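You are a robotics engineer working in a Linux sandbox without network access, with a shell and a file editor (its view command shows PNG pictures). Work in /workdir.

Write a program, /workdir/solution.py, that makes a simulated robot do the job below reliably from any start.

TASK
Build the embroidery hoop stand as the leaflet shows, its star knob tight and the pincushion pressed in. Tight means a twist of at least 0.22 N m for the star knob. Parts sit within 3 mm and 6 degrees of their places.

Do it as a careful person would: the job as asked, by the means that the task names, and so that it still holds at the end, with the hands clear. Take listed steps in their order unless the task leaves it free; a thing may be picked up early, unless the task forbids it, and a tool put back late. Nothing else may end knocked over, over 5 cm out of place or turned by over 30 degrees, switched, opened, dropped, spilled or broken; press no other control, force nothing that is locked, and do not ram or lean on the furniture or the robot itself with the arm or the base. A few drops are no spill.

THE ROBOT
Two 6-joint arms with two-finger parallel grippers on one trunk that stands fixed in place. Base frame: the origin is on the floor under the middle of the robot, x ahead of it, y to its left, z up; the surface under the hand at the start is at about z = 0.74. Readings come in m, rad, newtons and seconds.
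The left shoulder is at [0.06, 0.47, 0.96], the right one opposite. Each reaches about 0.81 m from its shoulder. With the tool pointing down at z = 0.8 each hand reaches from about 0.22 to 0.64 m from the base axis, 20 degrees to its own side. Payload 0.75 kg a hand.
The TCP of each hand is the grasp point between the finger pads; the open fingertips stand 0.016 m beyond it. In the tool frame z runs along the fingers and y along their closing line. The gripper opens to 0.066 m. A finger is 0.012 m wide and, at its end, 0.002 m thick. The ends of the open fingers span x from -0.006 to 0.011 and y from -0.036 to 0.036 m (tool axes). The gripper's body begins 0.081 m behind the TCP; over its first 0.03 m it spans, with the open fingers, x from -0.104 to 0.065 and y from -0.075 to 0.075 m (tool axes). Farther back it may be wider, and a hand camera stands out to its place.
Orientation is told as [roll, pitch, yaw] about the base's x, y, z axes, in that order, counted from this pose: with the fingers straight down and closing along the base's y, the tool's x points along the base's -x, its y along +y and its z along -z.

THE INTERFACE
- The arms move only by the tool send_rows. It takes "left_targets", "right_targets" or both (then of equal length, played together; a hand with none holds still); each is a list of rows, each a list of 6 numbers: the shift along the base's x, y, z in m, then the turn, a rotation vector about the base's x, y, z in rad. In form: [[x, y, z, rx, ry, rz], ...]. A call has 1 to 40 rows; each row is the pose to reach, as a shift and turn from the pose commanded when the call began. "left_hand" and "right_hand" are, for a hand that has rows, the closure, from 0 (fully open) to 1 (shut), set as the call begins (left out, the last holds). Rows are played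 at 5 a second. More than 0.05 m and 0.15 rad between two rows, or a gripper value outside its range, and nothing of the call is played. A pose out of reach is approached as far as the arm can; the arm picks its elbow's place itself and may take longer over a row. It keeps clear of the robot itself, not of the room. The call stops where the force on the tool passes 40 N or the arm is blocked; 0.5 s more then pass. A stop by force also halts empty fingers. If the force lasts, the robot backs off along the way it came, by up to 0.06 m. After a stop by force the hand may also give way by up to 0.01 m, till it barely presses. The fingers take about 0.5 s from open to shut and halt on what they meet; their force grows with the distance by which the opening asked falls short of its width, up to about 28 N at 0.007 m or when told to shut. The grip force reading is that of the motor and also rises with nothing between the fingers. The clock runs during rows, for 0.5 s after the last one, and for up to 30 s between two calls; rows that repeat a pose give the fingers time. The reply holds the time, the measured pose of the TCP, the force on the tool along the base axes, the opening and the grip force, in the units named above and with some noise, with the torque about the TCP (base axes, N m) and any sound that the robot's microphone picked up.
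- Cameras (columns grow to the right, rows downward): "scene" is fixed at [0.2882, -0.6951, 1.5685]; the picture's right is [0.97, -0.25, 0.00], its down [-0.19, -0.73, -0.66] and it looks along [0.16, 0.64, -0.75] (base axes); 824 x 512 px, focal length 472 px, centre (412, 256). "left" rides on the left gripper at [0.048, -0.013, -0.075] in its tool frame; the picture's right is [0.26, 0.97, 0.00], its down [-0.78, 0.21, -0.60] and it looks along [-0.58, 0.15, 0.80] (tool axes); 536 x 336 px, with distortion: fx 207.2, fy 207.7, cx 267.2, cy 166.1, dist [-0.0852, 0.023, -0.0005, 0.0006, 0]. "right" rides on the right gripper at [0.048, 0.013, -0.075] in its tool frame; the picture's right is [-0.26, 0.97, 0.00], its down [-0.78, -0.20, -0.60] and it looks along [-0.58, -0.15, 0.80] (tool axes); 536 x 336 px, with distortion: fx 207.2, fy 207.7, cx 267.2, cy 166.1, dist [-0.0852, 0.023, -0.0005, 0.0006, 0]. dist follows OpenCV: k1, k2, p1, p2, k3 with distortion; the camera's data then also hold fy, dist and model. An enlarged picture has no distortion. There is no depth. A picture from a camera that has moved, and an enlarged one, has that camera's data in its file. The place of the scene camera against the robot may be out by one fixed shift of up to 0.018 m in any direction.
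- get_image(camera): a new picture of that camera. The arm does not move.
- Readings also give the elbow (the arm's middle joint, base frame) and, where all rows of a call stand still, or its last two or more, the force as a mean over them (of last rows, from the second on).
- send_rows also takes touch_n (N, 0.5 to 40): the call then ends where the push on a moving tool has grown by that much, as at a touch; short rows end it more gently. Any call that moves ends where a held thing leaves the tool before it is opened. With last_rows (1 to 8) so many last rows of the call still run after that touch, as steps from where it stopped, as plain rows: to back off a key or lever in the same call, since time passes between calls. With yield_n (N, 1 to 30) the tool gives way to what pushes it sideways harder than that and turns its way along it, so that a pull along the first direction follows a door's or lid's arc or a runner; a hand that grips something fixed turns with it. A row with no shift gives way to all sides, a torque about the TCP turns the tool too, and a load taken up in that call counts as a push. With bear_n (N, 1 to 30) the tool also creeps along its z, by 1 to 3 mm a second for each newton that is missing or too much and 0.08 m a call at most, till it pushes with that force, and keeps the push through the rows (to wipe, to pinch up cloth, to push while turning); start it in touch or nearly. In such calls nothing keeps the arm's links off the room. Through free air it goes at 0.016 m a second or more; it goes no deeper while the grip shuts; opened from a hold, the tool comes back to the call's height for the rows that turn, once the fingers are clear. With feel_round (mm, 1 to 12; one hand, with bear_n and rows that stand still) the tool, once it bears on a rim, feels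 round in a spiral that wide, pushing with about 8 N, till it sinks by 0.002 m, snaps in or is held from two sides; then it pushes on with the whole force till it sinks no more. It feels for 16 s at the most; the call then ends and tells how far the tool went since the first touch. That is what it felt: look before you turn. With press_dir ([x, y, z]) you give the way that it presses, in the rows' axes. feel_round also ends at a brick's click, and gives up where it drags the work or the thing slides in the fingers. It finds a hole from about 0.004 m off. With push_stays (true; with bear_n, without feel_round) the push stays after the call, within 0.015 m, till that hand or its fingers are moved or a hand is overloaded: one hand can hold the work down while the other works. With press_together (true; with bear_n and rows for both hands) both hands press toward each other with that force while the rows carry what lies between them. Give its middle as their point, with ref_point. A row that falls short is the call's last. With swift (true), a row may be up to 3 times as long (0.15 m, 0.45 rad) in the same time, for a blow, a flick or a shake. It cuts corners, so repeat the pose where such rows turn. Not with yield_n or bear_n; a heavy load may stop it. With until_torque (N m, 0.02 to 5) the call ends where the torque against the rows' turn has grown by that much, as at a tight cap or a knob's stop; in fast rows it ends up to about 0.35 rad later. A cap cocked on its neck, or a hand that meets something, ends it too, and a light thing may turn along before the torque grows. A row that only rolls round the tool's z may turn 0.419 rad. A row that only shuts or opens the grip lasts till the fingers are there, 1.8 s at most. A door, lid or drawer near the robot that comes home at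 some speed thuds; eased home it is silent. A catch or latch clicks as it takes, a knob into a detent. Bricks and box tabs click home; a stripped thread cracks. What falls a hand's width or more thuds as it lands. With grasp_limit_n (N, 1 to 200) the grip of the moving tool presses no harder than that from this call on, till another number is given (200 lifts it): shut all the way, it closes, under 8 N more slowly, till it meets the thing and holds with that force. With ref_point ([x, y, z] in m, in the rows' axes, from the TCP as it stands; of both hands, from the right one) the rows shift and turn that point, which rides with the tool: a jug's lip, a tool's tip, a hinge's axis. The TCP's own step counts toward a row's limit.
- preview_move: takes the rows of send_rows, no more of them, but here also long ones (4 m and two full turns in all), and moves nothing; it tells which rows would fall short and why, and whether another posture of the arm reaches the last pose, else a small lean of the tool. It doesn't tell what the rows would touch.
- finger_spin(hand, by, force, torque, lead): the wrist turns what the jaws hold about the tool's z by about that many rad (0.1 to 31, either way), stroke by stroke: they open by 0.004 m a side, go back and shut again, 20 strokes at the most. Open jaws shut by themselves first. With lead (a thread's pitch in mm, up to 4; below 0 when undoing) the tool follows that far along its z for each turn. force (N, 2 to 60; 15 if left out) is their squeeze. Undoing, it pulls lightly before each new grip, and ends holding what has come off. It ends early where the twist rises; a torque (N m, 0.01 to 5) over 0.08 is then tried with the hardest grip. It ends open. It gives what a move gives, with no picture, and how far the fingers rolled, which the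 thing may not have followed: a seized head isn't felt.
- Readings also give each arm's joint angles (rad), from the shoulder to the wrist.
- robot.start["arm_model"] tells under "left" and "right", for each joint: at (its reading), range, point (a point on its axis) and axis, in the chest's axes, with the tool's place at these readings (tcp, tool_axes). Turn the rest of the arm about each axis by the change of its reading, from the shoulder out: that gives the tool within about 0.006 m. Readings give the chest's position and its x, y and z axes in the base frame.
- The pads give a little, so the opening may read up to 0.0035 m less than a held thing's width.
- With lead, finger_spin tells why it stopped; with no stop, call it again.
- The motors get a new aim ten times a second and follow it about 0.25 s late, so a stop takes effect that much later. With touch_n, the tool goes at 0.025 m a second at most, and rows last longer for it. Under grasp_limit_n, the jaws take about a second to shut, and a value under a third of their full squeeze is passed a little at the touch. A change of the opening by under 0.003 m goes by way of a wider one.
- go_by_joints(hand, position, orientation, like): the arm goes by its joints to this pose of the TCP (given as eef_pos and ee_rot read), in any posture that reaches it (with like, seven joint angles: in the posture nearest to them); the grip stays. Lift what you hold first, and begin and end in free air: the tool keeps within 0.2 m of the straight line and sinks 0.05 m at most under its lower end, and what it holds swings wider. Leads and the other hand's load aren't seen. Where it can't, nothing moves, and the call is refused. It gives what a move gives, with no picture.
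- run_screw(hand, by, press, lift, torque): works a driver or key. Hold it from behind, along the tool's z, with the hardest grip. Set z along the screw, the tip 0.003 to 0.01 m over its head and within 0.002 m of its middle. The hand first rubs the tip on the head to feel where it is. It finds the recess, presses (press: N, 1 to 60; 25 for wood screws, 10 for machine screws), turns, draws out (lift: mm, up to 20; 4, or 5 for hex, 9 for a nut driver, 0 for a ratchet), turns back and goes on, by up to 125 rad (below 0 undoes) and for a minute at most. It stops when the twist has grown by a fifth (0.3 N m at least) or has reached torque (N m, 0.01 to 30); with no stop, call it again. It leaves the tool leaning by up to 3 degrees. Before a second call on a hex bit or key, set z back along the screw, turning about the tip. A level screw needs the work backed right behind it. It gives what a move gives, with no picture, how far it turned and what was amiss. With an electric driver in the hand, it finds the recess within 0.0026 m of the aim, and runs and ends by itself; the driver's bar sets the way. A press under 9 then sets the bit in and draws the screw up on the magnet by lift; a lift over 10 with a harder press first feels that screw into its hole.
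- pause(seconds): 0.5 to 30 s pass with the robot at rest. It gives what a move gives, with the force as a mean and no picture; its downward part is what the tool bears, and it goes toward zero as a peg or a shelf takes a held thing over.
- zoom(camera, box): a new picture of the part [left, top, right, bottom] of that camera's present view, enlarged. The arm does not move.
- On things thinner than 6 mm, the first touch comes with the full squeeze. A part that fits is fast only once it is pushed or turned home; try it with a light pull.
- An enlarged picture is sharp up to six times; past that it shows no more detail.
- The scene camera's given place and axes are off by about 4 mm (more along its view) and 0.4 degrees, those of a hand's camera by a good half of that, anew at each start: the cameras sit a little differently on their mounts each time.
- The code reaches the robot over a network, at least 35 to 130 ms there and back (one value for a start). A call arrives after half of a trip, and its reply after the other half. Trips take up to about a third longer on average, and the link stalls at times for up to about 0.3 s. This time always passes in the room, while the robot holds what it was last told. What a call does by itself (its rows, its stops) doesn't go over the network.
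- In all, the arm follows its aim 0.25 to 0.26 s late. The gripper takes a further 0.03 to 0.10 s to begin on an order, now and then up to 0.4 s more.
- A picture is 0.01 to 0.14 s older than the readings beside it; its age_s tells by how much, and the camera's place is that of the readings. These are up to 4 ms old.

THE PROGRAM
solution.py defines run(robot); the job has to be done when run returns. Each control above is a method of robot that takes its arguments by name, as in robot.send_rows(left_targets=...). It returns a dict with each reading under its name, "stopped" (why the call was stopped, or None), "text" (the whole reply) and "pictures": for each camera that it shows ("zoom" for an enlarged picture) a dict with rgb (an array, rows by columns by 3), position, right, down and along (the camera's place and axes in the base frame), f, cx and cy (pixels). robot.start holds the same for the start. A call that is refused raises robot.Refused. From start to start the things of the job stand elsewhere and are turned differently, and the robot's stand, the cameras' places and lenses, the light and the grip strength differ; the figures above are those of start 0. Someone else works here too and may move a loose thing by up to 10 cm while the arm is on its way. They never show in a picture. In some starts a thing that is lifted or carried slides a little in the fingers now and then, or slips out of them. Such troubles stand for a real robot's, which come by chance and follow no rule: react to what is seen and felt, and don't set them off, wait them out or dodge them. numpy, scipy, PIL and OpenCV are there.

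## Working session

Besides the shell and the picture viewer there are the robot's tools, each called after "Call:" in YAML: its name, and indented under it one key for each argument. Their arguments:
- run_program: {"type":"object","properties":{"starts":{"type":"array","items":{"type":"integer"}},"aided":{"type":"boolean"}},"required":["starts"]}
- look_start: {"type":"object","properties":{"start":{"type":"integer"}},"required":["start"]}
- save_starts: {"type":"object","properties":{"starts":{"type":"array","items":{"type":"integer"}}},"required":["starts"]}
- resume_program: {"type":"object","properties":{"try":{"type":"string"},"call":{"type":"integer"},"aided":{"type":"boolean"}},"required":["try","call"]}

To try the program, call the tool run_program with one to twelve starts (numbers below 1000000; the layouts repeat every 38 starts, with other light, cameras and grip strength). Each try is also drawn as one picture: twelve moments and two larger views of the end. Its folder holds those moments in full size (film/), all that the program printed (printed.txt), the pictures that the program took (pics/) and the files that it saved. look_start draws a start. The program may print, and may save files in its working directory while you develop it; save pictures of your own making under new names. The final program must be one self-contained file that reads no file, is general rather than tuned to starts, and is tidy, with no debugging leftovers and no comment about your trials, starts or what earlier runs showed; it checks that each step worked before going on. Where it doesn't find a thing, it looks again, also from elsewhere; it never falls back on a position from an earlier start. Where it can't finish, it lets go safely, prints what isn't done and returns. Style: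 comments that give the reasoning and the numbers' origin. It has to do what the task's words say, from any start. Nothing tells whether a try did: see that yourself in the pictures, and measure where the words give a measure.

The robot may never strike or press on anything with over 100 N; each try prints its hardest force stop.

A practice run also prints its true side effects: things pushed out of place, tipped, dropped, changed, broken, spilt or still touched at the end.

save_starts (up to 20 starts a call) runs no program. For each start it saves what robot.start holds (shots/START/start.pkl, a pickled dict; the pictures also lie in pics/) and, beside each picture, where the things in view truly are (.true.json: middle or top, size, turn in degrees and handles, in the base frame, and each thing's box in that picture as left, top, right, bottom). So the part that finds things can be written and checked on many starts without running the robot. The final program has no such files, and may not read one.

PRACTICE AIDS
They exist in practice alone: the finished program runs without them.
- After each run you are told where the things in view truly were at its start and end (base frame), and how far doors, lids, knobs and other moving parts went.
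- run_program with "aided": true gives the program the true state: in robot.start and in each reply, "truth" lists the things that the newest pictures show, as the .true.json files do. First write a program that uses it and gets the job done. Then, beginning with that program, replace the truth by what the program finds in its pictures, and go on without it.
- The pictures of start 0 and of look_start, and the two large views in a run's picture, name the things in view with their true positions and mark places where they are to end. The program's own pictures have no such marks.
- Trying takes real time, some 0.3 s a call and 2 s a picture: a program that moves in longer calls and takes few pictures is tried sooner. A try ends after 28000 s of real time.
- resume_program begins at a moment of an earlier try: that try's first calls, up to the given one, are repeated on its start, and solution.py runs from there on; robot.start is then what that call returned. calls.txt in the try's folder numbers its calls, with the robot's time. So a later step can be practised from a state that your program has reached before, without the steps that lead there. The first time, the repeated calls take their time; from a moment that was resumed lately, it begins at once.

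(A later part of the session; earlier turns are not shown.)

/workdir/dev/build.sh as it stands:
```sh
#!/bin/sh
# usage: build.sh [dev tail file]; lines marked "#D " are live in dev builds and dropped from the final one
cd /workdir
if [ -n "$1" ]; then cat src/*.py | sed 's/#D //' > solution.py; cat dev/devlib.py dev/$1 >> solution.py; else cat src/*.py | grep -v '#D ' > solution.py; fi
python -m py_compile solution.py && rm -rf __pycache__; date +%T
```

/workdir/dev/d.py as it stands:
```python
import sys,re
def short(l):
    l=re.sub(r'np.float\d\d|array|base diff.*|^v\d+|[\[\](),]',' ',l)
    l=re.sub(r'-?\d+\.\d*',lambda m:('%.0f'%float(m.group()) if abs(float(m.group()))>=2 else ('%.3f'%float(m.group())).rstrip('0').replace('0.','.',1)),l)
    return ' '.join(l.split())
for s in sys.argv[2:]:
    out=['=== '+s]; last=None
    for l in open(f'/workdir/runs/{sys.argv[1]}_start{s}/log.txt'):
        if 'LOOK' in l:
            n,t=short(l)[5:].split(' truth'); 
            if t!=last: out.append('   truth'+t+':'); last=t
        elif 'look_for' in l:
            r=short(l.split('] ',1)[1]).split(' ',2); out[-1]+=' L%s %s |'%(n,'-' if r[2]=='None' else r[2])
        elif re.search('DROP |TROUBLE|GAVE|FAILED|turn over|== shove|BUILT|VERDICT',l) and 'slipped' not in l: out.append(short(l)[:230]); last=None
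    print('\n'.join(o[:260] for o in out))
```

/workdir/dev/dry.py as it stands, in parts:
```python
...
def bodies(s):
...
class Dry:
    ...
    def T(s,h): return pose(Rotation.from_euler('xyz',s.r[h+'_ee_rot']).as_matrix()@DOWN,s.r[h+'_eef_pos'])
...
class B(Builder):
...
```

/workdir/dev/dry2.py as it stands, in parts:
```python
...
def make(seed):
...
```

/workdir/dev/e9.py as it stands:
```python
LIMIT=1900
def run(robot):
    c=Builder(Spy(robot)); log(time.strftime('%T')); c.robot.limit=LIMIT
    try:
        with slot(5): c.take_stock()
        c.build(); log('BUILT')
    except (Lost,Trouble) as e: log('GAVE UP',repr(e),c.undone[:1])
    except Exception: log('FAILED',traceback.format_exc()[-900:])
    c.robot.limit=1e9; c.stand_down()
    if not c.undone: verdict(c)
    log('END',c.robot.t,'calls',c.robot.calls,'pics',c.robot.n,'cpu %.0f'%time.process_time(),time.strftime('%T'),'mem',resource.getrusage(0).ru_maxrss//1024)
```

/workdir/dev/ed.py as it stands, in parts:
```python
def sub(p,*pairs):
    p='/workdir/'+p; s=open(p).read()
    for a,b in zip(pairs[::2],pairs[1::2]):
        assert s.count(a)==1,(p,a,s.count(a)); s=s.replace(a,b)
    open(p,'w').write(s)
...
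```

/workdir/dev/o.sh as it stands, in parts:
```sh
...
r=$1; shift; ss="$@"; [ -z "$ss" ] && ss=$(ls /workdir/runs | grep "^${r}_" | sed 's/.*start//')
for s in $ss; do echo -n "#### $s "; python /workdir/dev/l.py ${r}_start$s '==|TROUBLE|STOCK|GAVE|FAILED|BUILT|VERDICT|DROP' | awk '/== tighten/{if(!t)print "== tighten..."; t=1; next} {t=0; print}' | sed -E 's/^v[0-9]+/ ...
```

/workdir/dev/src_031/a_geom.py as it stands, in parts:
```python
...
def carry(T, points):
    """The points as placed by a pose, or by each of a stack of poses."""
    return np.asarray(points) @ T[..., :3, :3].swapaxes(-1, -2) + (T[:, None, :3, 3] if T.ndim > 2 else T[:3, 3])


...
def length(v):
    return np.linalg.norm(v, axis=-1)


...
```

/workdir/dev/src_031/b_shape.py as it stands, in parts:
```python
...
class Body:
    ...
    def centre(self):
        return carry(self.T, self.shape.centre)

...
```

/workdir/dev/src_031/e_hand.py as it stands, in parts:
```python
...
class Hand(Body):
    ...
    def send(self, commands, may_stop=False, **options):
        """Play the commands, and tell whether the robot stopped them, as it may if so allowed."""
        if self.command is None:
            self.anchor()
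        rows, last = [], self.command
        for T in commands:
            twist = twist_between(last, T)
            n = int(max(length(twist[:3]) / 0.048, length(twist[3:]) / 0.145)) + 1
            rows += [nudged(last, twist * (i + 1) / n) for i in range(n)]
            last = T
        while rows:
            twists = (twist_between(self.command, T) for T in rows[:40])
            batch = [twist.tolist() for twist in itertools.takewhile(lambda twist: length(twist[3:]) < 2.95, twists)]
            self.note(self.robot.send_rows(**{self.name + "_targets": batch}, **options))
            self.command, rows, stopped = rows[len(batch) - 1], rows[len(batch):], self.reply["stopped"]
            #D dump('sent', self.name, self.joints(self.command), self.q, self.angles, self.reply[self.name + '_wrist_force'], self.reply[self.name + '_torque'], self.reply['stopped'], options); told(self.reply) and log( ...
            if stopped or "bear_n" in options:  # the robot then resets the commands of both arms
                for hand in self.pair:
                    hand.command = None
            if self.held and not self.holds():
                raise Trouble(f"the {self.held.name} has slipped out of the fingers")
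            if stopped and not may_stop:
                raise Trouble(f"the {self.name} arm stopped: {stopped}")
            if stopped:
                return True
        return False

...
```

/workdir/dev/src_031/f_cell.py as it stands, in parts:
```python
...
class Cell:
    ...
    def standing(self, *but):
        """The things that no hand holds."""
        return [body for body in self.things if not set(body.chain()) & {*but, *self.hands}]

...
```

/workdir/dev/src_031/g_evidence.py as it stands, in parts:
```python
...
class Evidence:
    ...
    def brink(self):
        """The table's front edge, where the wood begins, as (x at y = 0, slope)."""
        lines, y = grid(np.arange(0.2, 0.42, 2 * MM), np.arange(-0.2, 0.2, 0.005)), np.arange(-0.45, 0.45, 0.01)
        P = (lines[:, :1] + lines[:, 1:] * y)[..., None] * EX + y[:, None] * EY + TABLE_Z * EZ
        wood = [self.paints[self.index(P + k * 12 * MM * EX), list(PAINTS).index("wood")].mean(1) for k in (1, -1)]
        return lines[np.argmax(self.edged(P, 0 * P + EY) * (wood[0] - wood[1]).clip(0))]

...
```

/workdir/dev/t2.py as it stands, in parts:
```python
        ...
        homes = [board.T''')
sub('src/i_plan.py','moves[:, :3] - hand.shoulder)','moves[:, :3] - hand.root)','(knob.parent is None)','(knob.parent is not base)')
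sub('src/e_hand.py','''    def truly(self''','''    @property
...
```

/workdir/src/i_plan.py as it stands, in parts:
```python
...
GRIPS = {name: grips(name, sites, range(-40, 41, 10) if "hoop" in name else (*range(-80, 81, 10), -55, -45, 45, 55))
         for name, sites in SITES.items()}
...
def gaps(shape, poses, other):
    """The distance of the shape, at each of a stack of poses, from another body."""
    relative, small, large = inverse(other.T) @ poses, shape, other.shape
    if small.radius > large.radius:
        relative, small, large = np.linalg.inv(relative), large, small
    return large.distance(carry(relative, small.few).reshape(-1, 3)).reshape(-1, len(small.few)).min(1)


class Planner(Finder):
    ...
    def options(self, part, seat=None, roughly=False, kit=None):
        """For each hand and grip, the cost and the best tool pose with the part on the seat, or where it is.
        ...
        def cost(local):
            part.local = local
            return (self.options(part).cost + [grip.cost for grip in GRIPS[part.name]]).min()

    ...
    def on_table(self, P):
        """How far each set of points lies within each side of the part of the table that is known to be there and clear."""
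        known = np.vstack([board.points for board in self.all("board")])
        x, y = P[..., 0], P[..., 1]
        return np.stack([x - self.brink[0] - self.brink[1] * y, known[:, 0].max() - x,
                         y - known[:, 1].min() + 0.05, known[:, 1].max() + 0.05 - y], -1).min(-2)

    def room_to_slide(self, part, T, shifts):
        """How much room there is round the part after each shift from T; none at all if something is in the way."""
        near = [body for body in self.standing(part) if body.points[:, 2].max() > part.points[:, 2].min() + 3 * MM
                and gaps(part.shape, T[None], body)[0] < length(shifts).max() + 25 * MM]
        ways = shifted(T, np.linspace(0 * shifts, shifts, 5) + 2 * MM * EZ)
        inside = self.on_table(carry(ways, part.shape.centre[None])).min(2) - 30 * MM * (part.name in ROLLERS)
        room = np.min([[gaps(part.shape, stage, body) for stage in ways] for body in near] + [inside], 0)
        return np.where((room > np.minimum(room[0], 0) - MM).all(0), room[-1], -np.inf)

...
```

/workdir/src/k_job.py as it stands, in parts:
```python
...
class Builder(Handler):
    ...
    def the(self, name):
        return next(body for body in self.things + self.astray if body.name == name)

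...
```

```bash
cd /workdir/dev; cat > /tmp/e.py <<'E'
from ed import *
sub('src/i_plan.py','self.on_table(carry(ways, part.shape.centre[None])).min(2)','self.on_table(ways[:, :, None] @ np.r_[part.shape.centre, 1]).min(2)')
E
PYTHONPATH=. python /tmp/e.py; export OMP_NUM_THREADS=1; cat > t.py <<'E'
from dry2 import *
for seed,name in((122,'pincushion'),(144,'knob'),(149,'knob'),(154,'knob'),(146,'pale arm')):
    c=make(seed); b=c.the(name)
    print(seed,name,b.centre.round(3),'brink %.2f'%c.brink[0],[round(length((b.centre-h.root)[:2]),3) for h in c.hands],'rough',c.options(b,roughly=True).cost.min(1),[(x.name,int(g*1000),((x.centre-b.centre)[:2]*1000).round()) for x in c.standing(b) if (g:=gaps(b.shape,b.T[None],x)[0])<.06])
print('real far ones')
for s in range(28):
    B_=bodies(s); r=Dry(s); c=B(r)
    for b in B_:
        d=min(length((b.centre-h.shoulder)[:2]) for h in c.hands)
        if b.name in GRIPS and b.name!='base' and d>.66: print(s,b.name,b.centre.round(2),round(d,2),end='; ')
E
python t.py; python dry2.py 141 | cut -c1-200
```

```text
122 pincushion [0.69 0.06 0.76] brink 0.34 [np.float64(0.751), np.float64(0.827)] rough [inf inf] [('base', 29, array([-114.,   48.]))]
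144 knob [ 0.69 -0.04  0.75] brink 0.35 [np.float64(0.825), np.float64(0.734)] rough [inf inf] [('outer hoop', 57, array([ -72., -144.])), ('board', 2, array([-130., -137.])), ('base', 33, array([-111.,  166.])), ('washer', 23, array([-272.,   34.])), ('peg', 41, array([-249., -103.])), ('peg', 53, array([-254., -223.]))]
149 knob [ 0.67 -0.04  0.75] brink 0.33 [np.float64(0.805), np.float64(0.736)] rough [ inf 2.26] [('board', 17, array([-133., -151.])), ('column', 18, array([-46.,  34.])), ('washer', 46, array([-314., -246.])), ('peg', 42, array([-252., -117.])), ('peg', 55, array([-256., -237.]))]
154 knob [0.69 0.15 0.75] brink 0.35 [np.float64(0.715), np.float64(0.858)] rough [1.87  inf] [('base', 25, array([-125.,  -45.])), ('washer', 27, array([-292.,  -46.])), ('peg', 57, array([-249., -257.]))]
146 pale arm [ 0.51 -0.37  0.75] brink 0.36 [np.float64(0.95), np.float64(0.457)] rough [inf  0.] [('leg', 50, array([-14.,  75.])), ('board', 21, array([ 46., 165.])), ('washer', 47, array([-81.,  86.])), ('peg', 47, array([-74.,  75.]))]
real far ones
1 column [ 0.66 -0.06  0.76] 0.72; 3 pincushion [0.64 0.01 0.76] 0.74; 7 pincushion [0.63 0.01 0.76] 0.73; 15 washer [ 0.63 -0.07  0.74] 0.7; 16 column [ 0.63 -0.03  0.76] 0.72; 24 pincushion [0.69 0.14 0.76] 0.72; 25 dark arm [0.63 0.06 0.75] 0.7; 26 pincushion [ 0.65 -0.15  0.76] 0.67; 141 t=700 cpu 12: pale a L80/inf, SHOVE r0 [-15.   0.   0.]
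```

```bash
cd /workdir/dev; tail -n +13 e12.py; grep -l "slipped" ../runs/02[0-4]*/log.txt ../runs/03*/log.txt | while read f; do echo -n "$(echo $f | cut -d/ -f3): "; grep -E "slipped|BUILT|GAVE|FAILED" $f | cut -c1-60 | sed 's/has slipped out of the fingers//; s/TROUBLE the//' | tr '\n' ';'; echo; done; python d.py 026 $(ls ../runs | grep ^026 | sed 's/.*start//') | grep -v "truth\|VERDICT\|TROUBLE" | cut -c1-70 | tr '\n' ';'
```

```text
class Dropper(Builder):
    def __init__(s,r):
        super().__init__(r); g=s.rng=np.random.default_rng(int(1e7*abs(sum(r.start['left_eef_pos'])+sum(r.start['right_wrist_force']))))
        s.pending=[g.choice(['spool','pincushion','column','dark arm','pale arm','washer','knob','knob']),'leg','inner hoop','outer hoop']; s.skip=g.integers(4); log('DROPS',s.pending,s.skip)
    def fly(s,hand,route,**o):
        p=hand.held
        if p and p.name in s.pending and (p.name!='leg' or sum(k in s.done for k in LEGS)>=s.skip):
            s.pending.remove(p.name); k=min(int(len(route)*s.rng.uniform(.25,1.1))+1,len(route))
            if p.name=='leg': s.skip=min(s.skip+1,3)
            super().fly(hand,route[:k],**o); log('DROP',p.name,'%d/%d'%(k,len(route)),p.centre,'t',s.robot.t)
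            hand.set_jaws(hand.width+6*MM); hand.set_jaws(0); route=route[k:] or route[-1:]
        super().fly(hand,route,**o)
023_start0:  pale arm  t 454.4;BUILT;
024_start15:  outer hoop  t 1267;BUILT;
024_start16:  knob  t 395.9; washer  t 518.6;GAVE UP Lost("the step 'column' keeps failing") ['column'];
024_start4:  inner hoop  t 975.;BUILT;
024_start7:  dark arm  t 158.9;v28GAVE UP Lost("the step 'spool' keeps failing") ['spool'];
033_start20:  outer hoop  t 1141;BUILT;
=== 38;GAVE UP Lost "the step 'dark arm' keeps failing" 'dark arm';=== 40;DROP pincushion 19/27 .48 -.18 .88 t 264;DROP leg 9/28 .49 -.21 .96 t 1420;GAVE UP Lost 'no hand gets the leg to its place' 'fourth leg';=== 42;GAVE UP Lost "the step 'pincushion' keeps failing" 'pincushion';=== 44;DROP spool 14/19 .54 -.18 .88 t 460;DROP leg 10/16 .42 -.02 .96 t 1377;DROP inner hoop 9/13 .52 .15 .93 t 1538;DROP outer hoop 18/35 .53 -.15 .93 t 1815;BUILT;=== 46;GAVE UP Lost 'the base is nowhere to be seen' 'spool';=== 47;GAVE UP Lost "the kit is not in the fixed camera's view" 'spool';=== 48;DROP pale arm 14/16 .42 .06 .87 t 535;DROP leg 26/34 .41 -.04 .96 t 1240;DROP inner hoop 11/13 .45 .08 .92 t 1427;DROP outer hoop 5/15 .57 -.25 .93 t 1611;BUILT;=== 51;DROP dark arm 44/44 .38 .02 .85 t 395;DROP leg 54/54 .33 .04 .89 t 1092;DROP inner hoop 12/14 .41 .04 .92 t 1412;GAVE UP Lost 'the leg is nowhere to be seen' 'inner hoop';
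```

```bash
cd /workdir/dev; cat e9.py | sed 's/^LIMIT=1900/LIMIT=2200/; s/c=Builder(/c=Dropper(/' > /tmp/e12; tail -n +13 e12.py | sed "s/s.pending=\[g.choice(\['spool','pincushion','column','dark arm','pale arm','washer','knob','knob'\]),'leg','inner hoop','outer hoop'\]/s.pending=[str(x) for x in g.permutation(['spool','pincushion','column','dark arm','pale arm','washer','knob','leg','leg','leg','inner hoop','outer hoop'])[:2]]/" >> /tmp/e12; cp /tmp/e12 e12.py; grep -c permutation e12.py; sh build.sh e12.py
```

```text
1
06:36:44
```

Call:
run_program:
  starts: [63,39,43,49,50,52,53,92]
  aided: true

```text
start 63: the program ran to its end; ended at 1444 s after 737 calls; force stops 0; side effects: none; picture: runs/035_start63/film.png
truly, at the start (base frame, m): hoop stand base middle [0.498, 0.027, 0.785], turned -91.0 degrees; round column middle [0.371, 0.019, 0.758], turned 31.0 degrees; dark cross arm middle [0.63, 0.062, 0.747], turned 78.0 degrees; pale cross arm middle [0.346, 0.32, 0.763], turned -95.0 degrees; thick washer middle [0.319, -0.121, 0.743], turned 13.0 degrees; rose cotton spool middle [0.43, -0.233, 0.776], turned -144.0 degrees; lugged inner hoop middle [0.486, 0.364, 0.764], turned -26.0 degrees; dark outer hoop middle [0.595, -0.322, 0.763], turned 8.0 degrees; hoop leg middle [0.471, -0.145, 0.791], turned -91.0 degrees; hoop leg middle [0.469, -0.205, 0.791], turned -91.0 degrees; hoop leg middle [0.468, -0.265, 0.791], turned -91.0 degrees; hoop leg middle [0.467, -0.325, 0.791], turned -91.0 degrees; star knob middle [0.419, -0.422, 0.751], turned -60.0 degrees; pincushion middle [0.318, -0.357, 0.761], turned 90.0 degrees; hoop parts board middle [0.474, 0.309, 0.748], turned -95.0 degrees; leg parts board middle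 [0.529, -0.236, 0.755], turned -91.0 degrees
truly, at the end (base frame, m): hoop stand base middle [0.379, 0.022, 0.785], turned -85.0 degrees; round column middle [0.376, 0.057, 0.782], turned -37.0 degrees; dark cross arm middle [0.376, 0.056, 0.807], turned 94.0 degrees; pale cross arm middle [0.376, 0.057, 0.807], turned 4.0 degrees; thick washer middle [0.377, 0.057, 0.817], turned -32.0 degrees; rose cotton spool middle [0.427, -0.056, 0.784], turned -139.0 degrees; lugged inner hoop middle [0.375, 0.057, 0.892], turned -86.0 degrees; dark outer hoop middle [0.37, 0.058, 0.894], turned 94.0 degrees; hoop leg middle [0.371, 0.116, 0.849], turned 34.0 degrees; hoop leg middle [0.436, 0.061, 0.849], turned 49.0 degrees; hoop leg middle [0.38, -0.004, 0.849], turned -37.0 degrees; hoop leg middle [0.316, 0.053, 0.849], turned 33.0 degrees; star knob middle [0.376, 0.057, 0.83], turned -22.0 degrees; pincushion middle [0.348, -0.063, 0.776], turned 59.0 degrees; hoop parts board middle [0.474, 0.309, 0.748], turned -95.0 degrees
The knob withstands 0.32 N m.

start 39: the program ran to its end; ended at 1670 s after 805 calls; force stops 0; side effects: none; picture: runs/035_start39/film.png
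truly, at the start (base frame, m): hoop stand base middle [0.492, -0.063, 0.785], turned -89.0 degrees; round column middle [0.656, -0.064, 0.758], turned 88.0 degrees; dark cross arm middle [0.413, 0.199, 0.763], turned -89.0 degrees; pale cross arm middle [0.31, 0.166, 0.747], turned 92.0 degrees; thick washer middle [0.398, -0.232, 0.759], turned 167.0 degrees; rose cotton spool middle [0.355, -0.122, 0.76], turned 16.0 degrees; lugged inner hoop middle [0.579, 0.269, 0.764], turned 114.0 degrees; dark outer hoop middle [0.615, -0.428, 0.759], turned 138.0 degrees; hoop leg middle [0.448, -0.246, 0.791], turned -93.0 degrees; hoop leg middle [0.445, -0.306, 0.791], turned -93.0 degrees; hoop leg middle [0.442, -0.366, 0.791], turned -93.0 degrees; hoop leg middle [0.439, -0.426, 0.791], turned -93.0 degrees; star knob middle [0.625, -0.229, 0.767], turned 145.0 degrees; pincushion middle [0.442, -0.525, 0.761], turned 172.0 degrees; leg parts board middle [0.503, -0.339, 0.755], turned -93.0 degrees; hoop parts board middle [0.478, 0.201, 0.748], turned -89.0 degrees
truly, at the end (base frame, m): hoop stand base middle [0.437, -0.07, 0.785], turned -62.0 degrees; round column middle [0.421, -0.039, 0.782], turned 55.0 degrees; dark cross arm middle [0.421, -0.039, 0.807], turned -64.0 degrees; pale cross arm middle [0.421, -0.039, 0.807], turned 27.0 degrees; thick washer middle [0.42, -0.039, 0.817], turned 163.0 degrees; rose cotton spool middle [0.514, -0.122, 0.784], turned -4.0 degrees; lugged inner hoop middle [0.42, -0.038, 0.892], turned 116.0 degrees; dark outer hoop middle [0.415, -0.04, 0.894], turned 118.0 degrees; hoop leg middle [0.447, -0.093, 0.849], turned 89.0 degrees; hoop leg middle [0.367, -0.065, 0.849], turned -122.0 degrees; hoop leg middle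 [0.394, 0.015, 0.849], turned -62.0 degrees; hoop leg middle [0.475, -0.012, 0.849], turned -139.0 degrees; star knob middle [0.421, -0.039, 0.83], turned 153.0 degrees; pincushion middle [0.443, -0.16, 0.776], turned -19.0 degrees; leg parts board middle [0.503, -0.339, 0.755], turned -93.0 degrees; gold hemmed napkin middle [0.645, -0.674, 0.742], its own corners [[0.588, -0.608, 0.741], [0.586, -0.614, 0.742], [0.591, -0.613, 0.743], [0.592, -0.611, 0.743]], 27% lying open
The knob withstands 0.31 N m.

start 43: the program ran to its end; ended at 1357 s after 663 calls; force stops 0; side effects: none; picture: runs/035_start43/film.png
truly, at the start (base frame, m): hoop stand base middle [0.514, -0.017, 0.785], turned -97.0 degrees; round column middle [0.376, -0.349, 0.774], turned 35.0 degrees; dark cross arm middle [0.599, 0.194, 0.763], turned 179.0 degrees; pale cross arm middle [0.333, 0.274, 0.756], turned -88.0 degrees; thick washer middle [0.383, -0.471, 0.743], turned -151.0 degrees; rose cotton spool middle [0.37, -0.147, 0.76], turned -7.0 degrees; lugged inner hoop middle [0.612, 0.331, 0.762], turned 81.0 degrees; dark outer hoop middle [0.554, -0.299, 0.763], turned -140.0 degrees; hoop leg middle [0.435, -0.205, 0.791], turned -90.0 degrees; hoop leg middle [0.435, -0.265, 0.791], turned -90.0 degrees; hoop leg middle [0.435, -0.325, 0.791], turned -90.0 degrees; hoop leg middle [0.435, -0.385, 0.791], turned -90.0 degrees; star knob middle [0.318, -0.423, 0.751], turned 77.0 degrees; pincushion middle [0.55, -0.295, 0.768], turned -90.0 degrees; hoop parts board middle [0.494, 0.253, 0.748], turned -88.0 degrees; leg parts board middle [0.495, -0.295, 0.755], turned -90.0 degrees
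truly, at the end (base frame, m): hoop stand base middle [0.391, -0.006, 0.785], turned -89.0 degrees; round column middle [0.391, 0.028, 0.782], turned 160.0 degrees; dark cross arm middle [0.39, 0.029, 0.807], turned 91.0 degrees; pale cross arm middle [0.39, 0.029, 0.807], turned 179.0 degrees; thick washer middle [0.39, 0.028, 0.817], turned 42.0 degrees; rose cotton spool middle [0.433, -0.088, 0.784], turned 80.0 degrees; lugged inner hoop middle [0.612, 0.331, 0.762], turned 81.0 degrees; dark outer hoop middle [0.554, -0.299, 0.763], turned -140.0 degrees; hoop leg middle [0.45, 0.028, 0.849], turned 134.0 degrees; hoop leg middle [0.33, 0.03, 0.849], turned -76.0 degrees; hoop leg middle [0.661, -0.16, 0.747], turned 104.0 degrees; hoop leg middle [0.39, 0.089, 0.849], turned -90.0 degrees; star knob middle [0.39, 0.029, 0.83], turned -110.0 degrees; pincushion middle [0.354, -0.089, 0.776], turned -113.0 degrees; hoop parts board middle [0.494, 0.253, 0.748], turned -88.0 degrees; leg parts board middle [0.495, -0.295, 0.755], turned -90.0 degrees
The knob withstands 0.37 N m.

start 49: the program ran to its end; ended at 1424 s after 707 calls; force stops 0; side effects: none; picture: runs/035_start49/film.png
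truly, at the start (base frame, m): hoop stand base middle [0.602, 0.129, 0.785], turned -89.0 degrees; round column middle [0.48, -0.298, 0.758], turned -30.0 degrees; dark cross arm middle [0.59, 0.505, 0.763], turned -5.0 degrees; pale cross arm middle [0.41, 0.407, 0.763], turned 117.0 degrees; thick washer middle [0.45, 0.004, 0.743], turned -17.0 degrees; rose cotton spool middle [0.401, -0.103, 0.776], turned 114.0 degrees; lugged inner hoop middle [0.642, 0.346, 0.764], turned -179.0 degrees; dark outer hoop middle [0.648, -0.226, 0.761], turned 151.0 degrees; hoop leg middle [0.486, -0.059, 0.791], turned -90.0 degrees; hoop leg middle [0.486, -0.119, 0.791], turned -90.0 degrees; hoop leg middle [0.486, -0.179, 0.791], turned -90.0 degrees; hoop leg middle [0.486, -0.239, 0.791], turned -90.0 degrees; star knob middle [0.368, -0.182, 0.751], turned 175.0 degrees; pincushion middle [0.422, 0.224, 0.761], turned 101.0 degrees; hoop parts board middle [0.557, 0.405, 0.748], turned -88.0 degrees; leg parts board middle [0.546, -0.149, 0.755], turned -90.0 degrees
truly, at the end (base frame, m): hoop stand base middle [0.506, 0.142, 0.785], turned -116.0 degrees; round column middle [0.521, 0.174, 0.782], turned -80.0 degrees; dark cross arm middle [0.521, 0.174, 0.807], turned -116.0 degrees; pale cross arm middle [0.521, 0.174, 0.807], turned -27.0 degrees; thick washer middle [0.521, 0.174, 0.817], turned 28.0 degrees; rose cotton spool middle [0.509, 0.05, 0.784], turned 137.0 degrees; lugged inner hoop middle [0.642, 0.346, 0.764], turned -179.0 degrees; dark outer hoop middle [0.647, -0.225, 0.761], turned 151.0 degrees; hoop leg middle [0.631, 0.002, 0.747], turned 126.0 degrees; hoop leg middle [0.548, 0.229, 0.849], turned -118.0 degrees; hoop leg middle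 [0.468, 0.202, 0.849], turned 77.0 degrees; hoop leg middle [0.574, 0.147, 0.849], turned -124.0 degrees; star knob middle [0.521, 0.174, 0.83], turned -119.0 degrees; pincushion middle [0.437, 0.085, 0.776], turned 140.0 degrees; hoop parts board middle [0.557, 0.405, 0.748], turned -88.0 degrees; leg parts board middle [0.545, -0.148, 0.755], turned -90.0 degrees
The knob withstands 0.35 N m.

start 50: the program ran to its end; ended at 1710 s after 832 calls; force stops 0; side effects: none; picture: runs/035_start50/film.png
truly, at the start (base frame, m): hoop stand base middle [0.487, 0.04, 0.785], turned 6.0 degrees; round column middle [0.311, -0.125, 0.774], turned 0.0 degrees; dark cross arm middle [0.352, 0.202, 0.763], turned -178.0 degrees; pale cross arm middle [0.329, 0.348, 0.763], turned -107.0 degrees; thick washer middle [0.42, -0.088, 0.743], turned 137.0 degrees; rose cotton spool middle [0.363, -0.422, 0.76], turned -122.0 degrees; lugged inner hoop middle [0.538, 0.375, 0.764], turned -15.0 degrees; dark outer hoop middle [0.499, -0.257, 0.763], turned -143.0 degrees; hoop leg middle [0.386, -0.157, 0.791], turned -93.0 degrees; hoop leg middle [0.383, -0.217, 0.791], turned -93.0 degrees; hoop leg middle [0.38, -0.277, 0.791], turned -93.0 degrees; hoop leg middle [0.377, -0.337, 0.791], turned -93.0 degrees; star knob middle [0.263, -0.331, 0.759], turned -92.0 degrees; pincushion middle [0.496, -0.253, 0.768], turned -93.0 degrees; leg parts board middle [0.441, -0.25, 0.755], turned -93.0 degrees; hoop parts board middle [0.469, 0.29, 0.748], turned -88.0 degrees
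truly, at the end (base frame, m): hoop stand base middle [0.389, 0.016, 0.785], turned 8.0 degrees; round column middle [0.355, 0.011, 0.782], turned 47.0 degrees; dark cross arm middle [0.354, 0.012, 0.807], turned -172.0 degrees; pale cross arm middle [0.354, 0.012, 0.807], turned 97.0 degrees; thick washer middle [0.354, 0.011, 0.817], turned 75.0 degrees; rose cotton spool middle [0.465, 0.069, 0.784], turned -168.0 degrees; lugged inner hoop middle [0.354, 0.012, 0.892], turned -83.0 degrees; dark outer hoop middle [0.354, 0.007, 0.894], turned -171.0 degrees; hoop leg middle [0.347, 0.071, 0.849], turned 142.0 degrees; hoop leg middle [0.413, 0.02, 0.849], turned 83.0 degrees; hoop leg middle [0.295, 0.004, 0.849], turned -38.0 degrees; hoop leg middle [0.361, -0.048, 0.849], turned 98.0 degrees; star knob middle [0.354, 0.012, 0.83], turned -172.0 degrees; pincushion middle [0.475, -0.01, 0.776], turned 51.0 degrees; hoop parts board middle [0.469, 0.29, 0.748], turned -88.0 degrees
The knob withstands 0.32 N m.

start 52: the program ran to its end; ended at 2213 s after 1020 calls; force stops 0; side effects: none; picture: runs/035_start52/film.png
truly, at the start (base frame, m): hoop stand base middle [0.546, 0.006, 0.785], turned -171.0 degrees; round column middle [0.354, 0.073, 0.758], turned -174.0 degrees; dark cross arm middle [0.412, 0.161, 0.756], turned 10.0 degrees; pale cross arm middle [0.61, 0.168, 0.756], turned 10.0 degrees; thick washer middle [0.359, -0.011, 0.743], turned -47.0 degrees; rose cotton spool middle [0.367, -0.293, 0.776], turned -4.0 degrees; lugged inner hoop middle [0.614, 0.381, 0.764], turned -59.0 degrees; dark outer hoop middle [0.573, -0.236, 0.763], turned -13.0 degrees; hoop leg middle [0.435, -0.155, 0.791], turned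 -90.0 degrees; hoop leg middle [0.435, -0.215, 0.791], turned -90.0 degrees; hoop leg middle [0.435, -0.275, 0.791], turned -90.0 degrees; hoop leg middle [0.435, -0.335, 0.791], turned -90.0 degrees; star knob middle [0.375, -0.078, 0.751], turned 80.0 degrees; pincushion middle [0.309, -0.2, 0.761], turned -118.0 degrees; leg parts board middle [0.495, -0.245, 0.755], turned -90.0 degrees; hoop parts board middle [0.495, 0.305, 0.748], turned -90.0 degrees
truly, at the end (base frame, m): hoop stand base middle [0.421, 0.016, 0.785], turned 179.0 degrees; round column middle [0.456, 0.016, 0.782], turned 4.0 degrees; dark cross arm middle [0.455, 0.015, 0.807], turned 1.0 degrees; pale cross arm middle [0.455, 0.015, 0.807], turned -91.0 degrees; thick washer middle [0.456, 0.015, 0.817], turned -113.0 degrees; lugged inner hoop middle [0.455, 0.015, 0.892], turned 1.0 degrees; dark outer hoop middle [0.573, -0.236, 0.763], turned -12.0 degrees; hoop leg middle [0.455, -0.045, 0.849], turned 47.0 degrees; hoop leg middle [0.395, 0.014, 0.849], turned 58.0 degrees; hoop leg middle [0.515, 0.015, 0.849], turned -119.0 degrees; hoop leg middle [0.455, 0.075, 0.849], turned -88.0 degrees; star knob middle [0.456, 0.015, 0.83], turned -75.0 degrees; hoop parts board middle [0.495, 0.305, 0.748], turned -90.0 degrees; leg parts board middle [0.495, -0.245, 0.755], turned -90.0 degrees
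The knob withstands 0.38 N m.

start 53: the program ran to its end; ended at 1386 s after 724 calls; force stops 0; side effects: none; picture: runs/035_start53/film.png
truly, at the start (base frame, m): hoop stand base middle [0.514, 0.025, 0.785], turned -88.0 degrees; round column middle [0.377, -0.375, 0.758], turned 57.0 degrees; dark cross arm middle [0.395, 0.382, 0.763], turned -31.0 degrees; pale cross arm middle [0.367, 0.094, 0.747], turned 65.0 degrees; thick washer middle [0.631, -0.07, 0.743], turned 58.0 degrees; rose cotton spool middle [0.309, -0.223, 0.76], turned 5.0 degrees; lugged inner hoop middle [0.605, 0.383, 0.764], turned 172.0 degrees; dark outer hoop middle [0.558, -0.232, 0.763], turned -140.0 degrees; hoop leg middle [0.44, -0.138, 0.791], turned -90.0 degrees; hoop leg middle [0.44, -0.198, 0.791], turned -90.0 degrees; hoop leg middle [0.44, -0.258, 0.791], turned -90.0 degrees; hoop leg middle [0.44, -0.318, 0.791], turned -90.0 degrees; star knob middle [0.316, -0.053, 0.751], turned 51.0 degrees; pincushion middle [0.489, -0.41, 0.761], turned 167.0 degrees; hoop parts board middle [0.51, 0.317, 0.748], turned -86.0 degrees; leg parts board middle [0.5, -0.228, 0.755], turned -90.0 degrees
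truly, at the end (base frame, m): hoop stand base middle [0.419, 0.025, 0.785], turned -84.0 degrees; round column middle [0.415, 0.058, 0.782], turned 62.0 degrees; dark cross arm middle [0.416, 0.06, 0.807], turned 94.0 degrees; pale cross arm middle [0.415, 0.06, 0.807], turned 5.0 degrees; thick washer middle [0.415, 0.059, 0.817], turned 112.0 degrees; rose cotton spool middle [0.469, -0.052, 0.784], turned 70.0 degrees; lugged inner hoop middle [0.415, 0.06, 0.892], turned -176.0 degrees; dark outer hoop middle [0.409, 0.06, 0.894], turned 96.0 degrees; hoop leg middle [0.42, 0.0, 0.849], turned -145.0 degrees; hoop leg middle [0.355, 0.055, 0.849], turned -101.0 degrees; hoop leg middle [0.475, 0.064, 0.849], turned -129.0 degrees; hoop leg middle [0.411, 0.119, 0.849], turned -149.0 degrees; star knob middle [0.415, 0.059, 0.83], turned 20.0 degrees; pincushion middle [0.39, -0.061, 0.776], turned -159.0 degrees; hoop parts board middle [0.51, 0.317, 0.748], turned -86.0 degrees
The knob withstands 0.32 N m.

start 92: the program ran to its end; ended at 1518 s after 753 calls; force stops 0; side effects: none; picture: runs/035_start92/film.png
truly, at the start (base frame, m): hoop stand base middle [0.5, -0.02, 0.785], turned -95.0 degrees; round column middle [0.629, -0.031, 0.758], turned 139.0 degrees; dark cross arm middle [0.454, 0.212, 0.763], turned -92.0 degrees; pale cross arm middle [0.392, 0.336, 0.763], turned -91.0 degrees; thick washer middle [0.34, 0.077, 0.743], turned -109.0 degrees; rose cotton spool middle [0.465, -0.461, 0.76], turned -110.0 degrees; lugged inner hoop middle [0.586, 0.262, 0.764], turned -88.0 degrees; dark outer hoop middle [0.554, -0.299, 0.763], turned -140.0 degrees; hoop leg middle [0.435, -0.205, 0.791], turned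 -90.0 degrees; hoop leg middle [0.435, -0.265, 0.791], turned -90.0 degrees; hoop leg middle [0.435, -0.325, 0.791], turned -90.0 degrees; hoop leg middle [0.435, -0.385, 0.791], turned -90.0 degrees; star knob middle [0.372, -0.134, 0.751], turned 7.0 degrees; pincushion middle [0.392, -0.477, 0.761], turned -113.0 degrees; leg parts board middle [0.495, -0.295, 0.755], turned -90.0 degrees; hoop parts board middle [0.524, 0.26, 0.748], turned -88.0 degrees
truly, at the end (base frame, m): hoop stand base middle [0.393, -0.01, 0.785], turned -91.0 degrees; round column middle [0.392, 0.025, 0.782], turned 92.0 degrees; dark cross arm middle [0.393, 0.025, 0.807], turned -92.0 degrees; pale cross arm middle [0.393, 0.025, 0.807], turned 177.0 degrees; thick washer middle [0.393, 0.025, 0.817], turned 154.0 degrees; rose cotton spool middle [0.433, -0.092, 0.784], turned 21.0 degrees; lugged inner hoop middle [0.392, 0.026, 0.892], turned 178.0 degrees; dark outer hoop middle [0.386, 0.025, 0.894], turned 90.0 degrees; hoop leg middle [0.395, 0.085, 0.849], turned 73.0 degrees; hoop leg middle [0.453, 0.022, 0.849], turned 28.0 degrees; hoop leg middle [0.333, 0.028, 0.849], turned 45.0 degrees; hoop leg middle [0.39, -0.035, 0.849], turned 118.0 degrees; star knob middle [0.393, 0.025, 0.83], turned 6.0 degrees; pincushion middle [0.354, -0.091, 0.776], turned -97.0 degrees; leg parts board middle [0.495, -0.295, 0.755], turned -90.0 degrees
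The knob withstands 0.31 N m.
```

```bash
cd /workdir; python dev/d.py 034 63 39 43 49 50 52 53 92 | sed -E '/VERDICT/{/BAD/!s/(VERDICT [0-9]+).*/\1 ok/}' | cut -c1-200
```

```text
Traceback (most recent call last):
  File "/workdir/dev/d.py", line 8, in <module>
    for l in open(f'/workdir/runs/{sys.argv[1]}_start{s}/log.txt'):
             ~~~~^^^^^^^^^^^^^^^^^^^^^^^^^^^^^^^^^^^^^^^^^^^^^^^^^
FileNotFoundError: [Errno 2] No such file or directory: '/workdir/runs/034_start63/log.txt'
```

```bash
cd /workdir && ls runs | tail -20 && wc -l src/*.py && python dev/d.py 035 43 49 52 | sed -E '/VERDICT/{/BAD/!s/(VERDICT [0-9]+).*/\1 ok/}'
```

```text
031_start47
031_start79
031_start95
032_start42
033_start20
033_start21
033_start22
033_start23
033_start24
033_start25
033_start26
033_start27
035_start39
035_start43
035_start49
035_start50
035_start52
035_start53
035_start63
035_start92
    95 src/a_geom.py
   215 src/b_shape.py
   112 src/c_parts.py
   265 src/d_vision.py
   340 src/e_hand.py
   171 src/f_cell.py
   193 src/g_evidence.py
   344 src/h_find.py
   384 src/i_plan.py
   423 src/j_work.py
   331 src/k_job.py
  2873 total
=== 43
   truth .333 .274 .756 44: L1 324 281 757 .687 42 |
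DROP dark arm 40/40 .39 .03 .85 t 380
   truth .395 .026 .807 0: L2 389 34 807 .802 .167 | L3 388 34 807 .78 .113 |
== shove pale arm left -20 -40 -8 tilt 0 call 229 t 493
   truth .327 .237 .754 31: L4 319 245 754 .83 29 |
DROP leg 17/23 .47 -.03 .97 t 1125
   truth .661 -.16 .747 90: L5 - | L6 659 -150 748 .526 98 | L7 657 -149 746 .666 90 |
GAVE UP Lost 'no hand gets the leg to its place' 'fourth leg'
=== 49
DROP leg 34/49 .55 .16 .89 t 924
   truth .558 .084 .771 90: L1 567 95 771 .642 91 | L2 567 95 771 .666 89 |
== shove leg left . -40 -2 tilt 30 call 519 t 1003
TROUBLE the left arm does not reach there t 1029
   truth .631 .002 .747 90: L3 - | L4 640 12 748 .648 90 | L5 641 13 747 .675 90 |
GAVE UP Lost 'no hand gets the leg to its place' 'fourth leg'
=== 52
   truth .412 .161 .756 18: L1 417 160 756 .807 18 |
   truth .61 .168 .756 41: L2 616 168 756 .855 41 |
TROUBLE the dark arm is not where it was t 254
   truth .389 .103 .747 0: L3 394 102 747 .829 .202 | L4 394 102 747 .806 .257 |
== shove pale arm left -50 -30 -8 tilt 30 call 140 t 346
   truth .562 .143 .747 0: L5 568 143 747 .836 .284 |
DROP pale arm 6/17 .55 .17 .87 t 495
   truth .565 .115 .747 180: L6 570 115 747 .824 179 | L7 570 115 747 .857 180 |
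== shove pale arm left -10 15 -.08 tilt 20 call 225 t 569
   truth .554 .131 .747 180: L8 559 130 747 .813 180 |
   truth .325 -.02 .747 0: L9 331 -21 747 .87 .608 | L10 331 -21 747 .856 .349 |
DROP spool 11/17 .41 -.09 .9 t 924
   truth .474 -.097 .76 180: L11 - | L12 481 -97 760 .726 1.02 | L13 481 -97 760 .778 .243 |
TROUBLE the dark arm is not where it was t 1257
   truth .449 .277 .763 0: L14 454 277 763 .862 .074 | L15 454 277 763 .821 .372 |
== shove dark arm left 20 -25 . tilt 0 call 553 t 1328
   truth .47 .253 .763 0: L16 475 252 763 .875 .074 |
GAVE UP Lost 'out of dev time' 'outer hoop'
```

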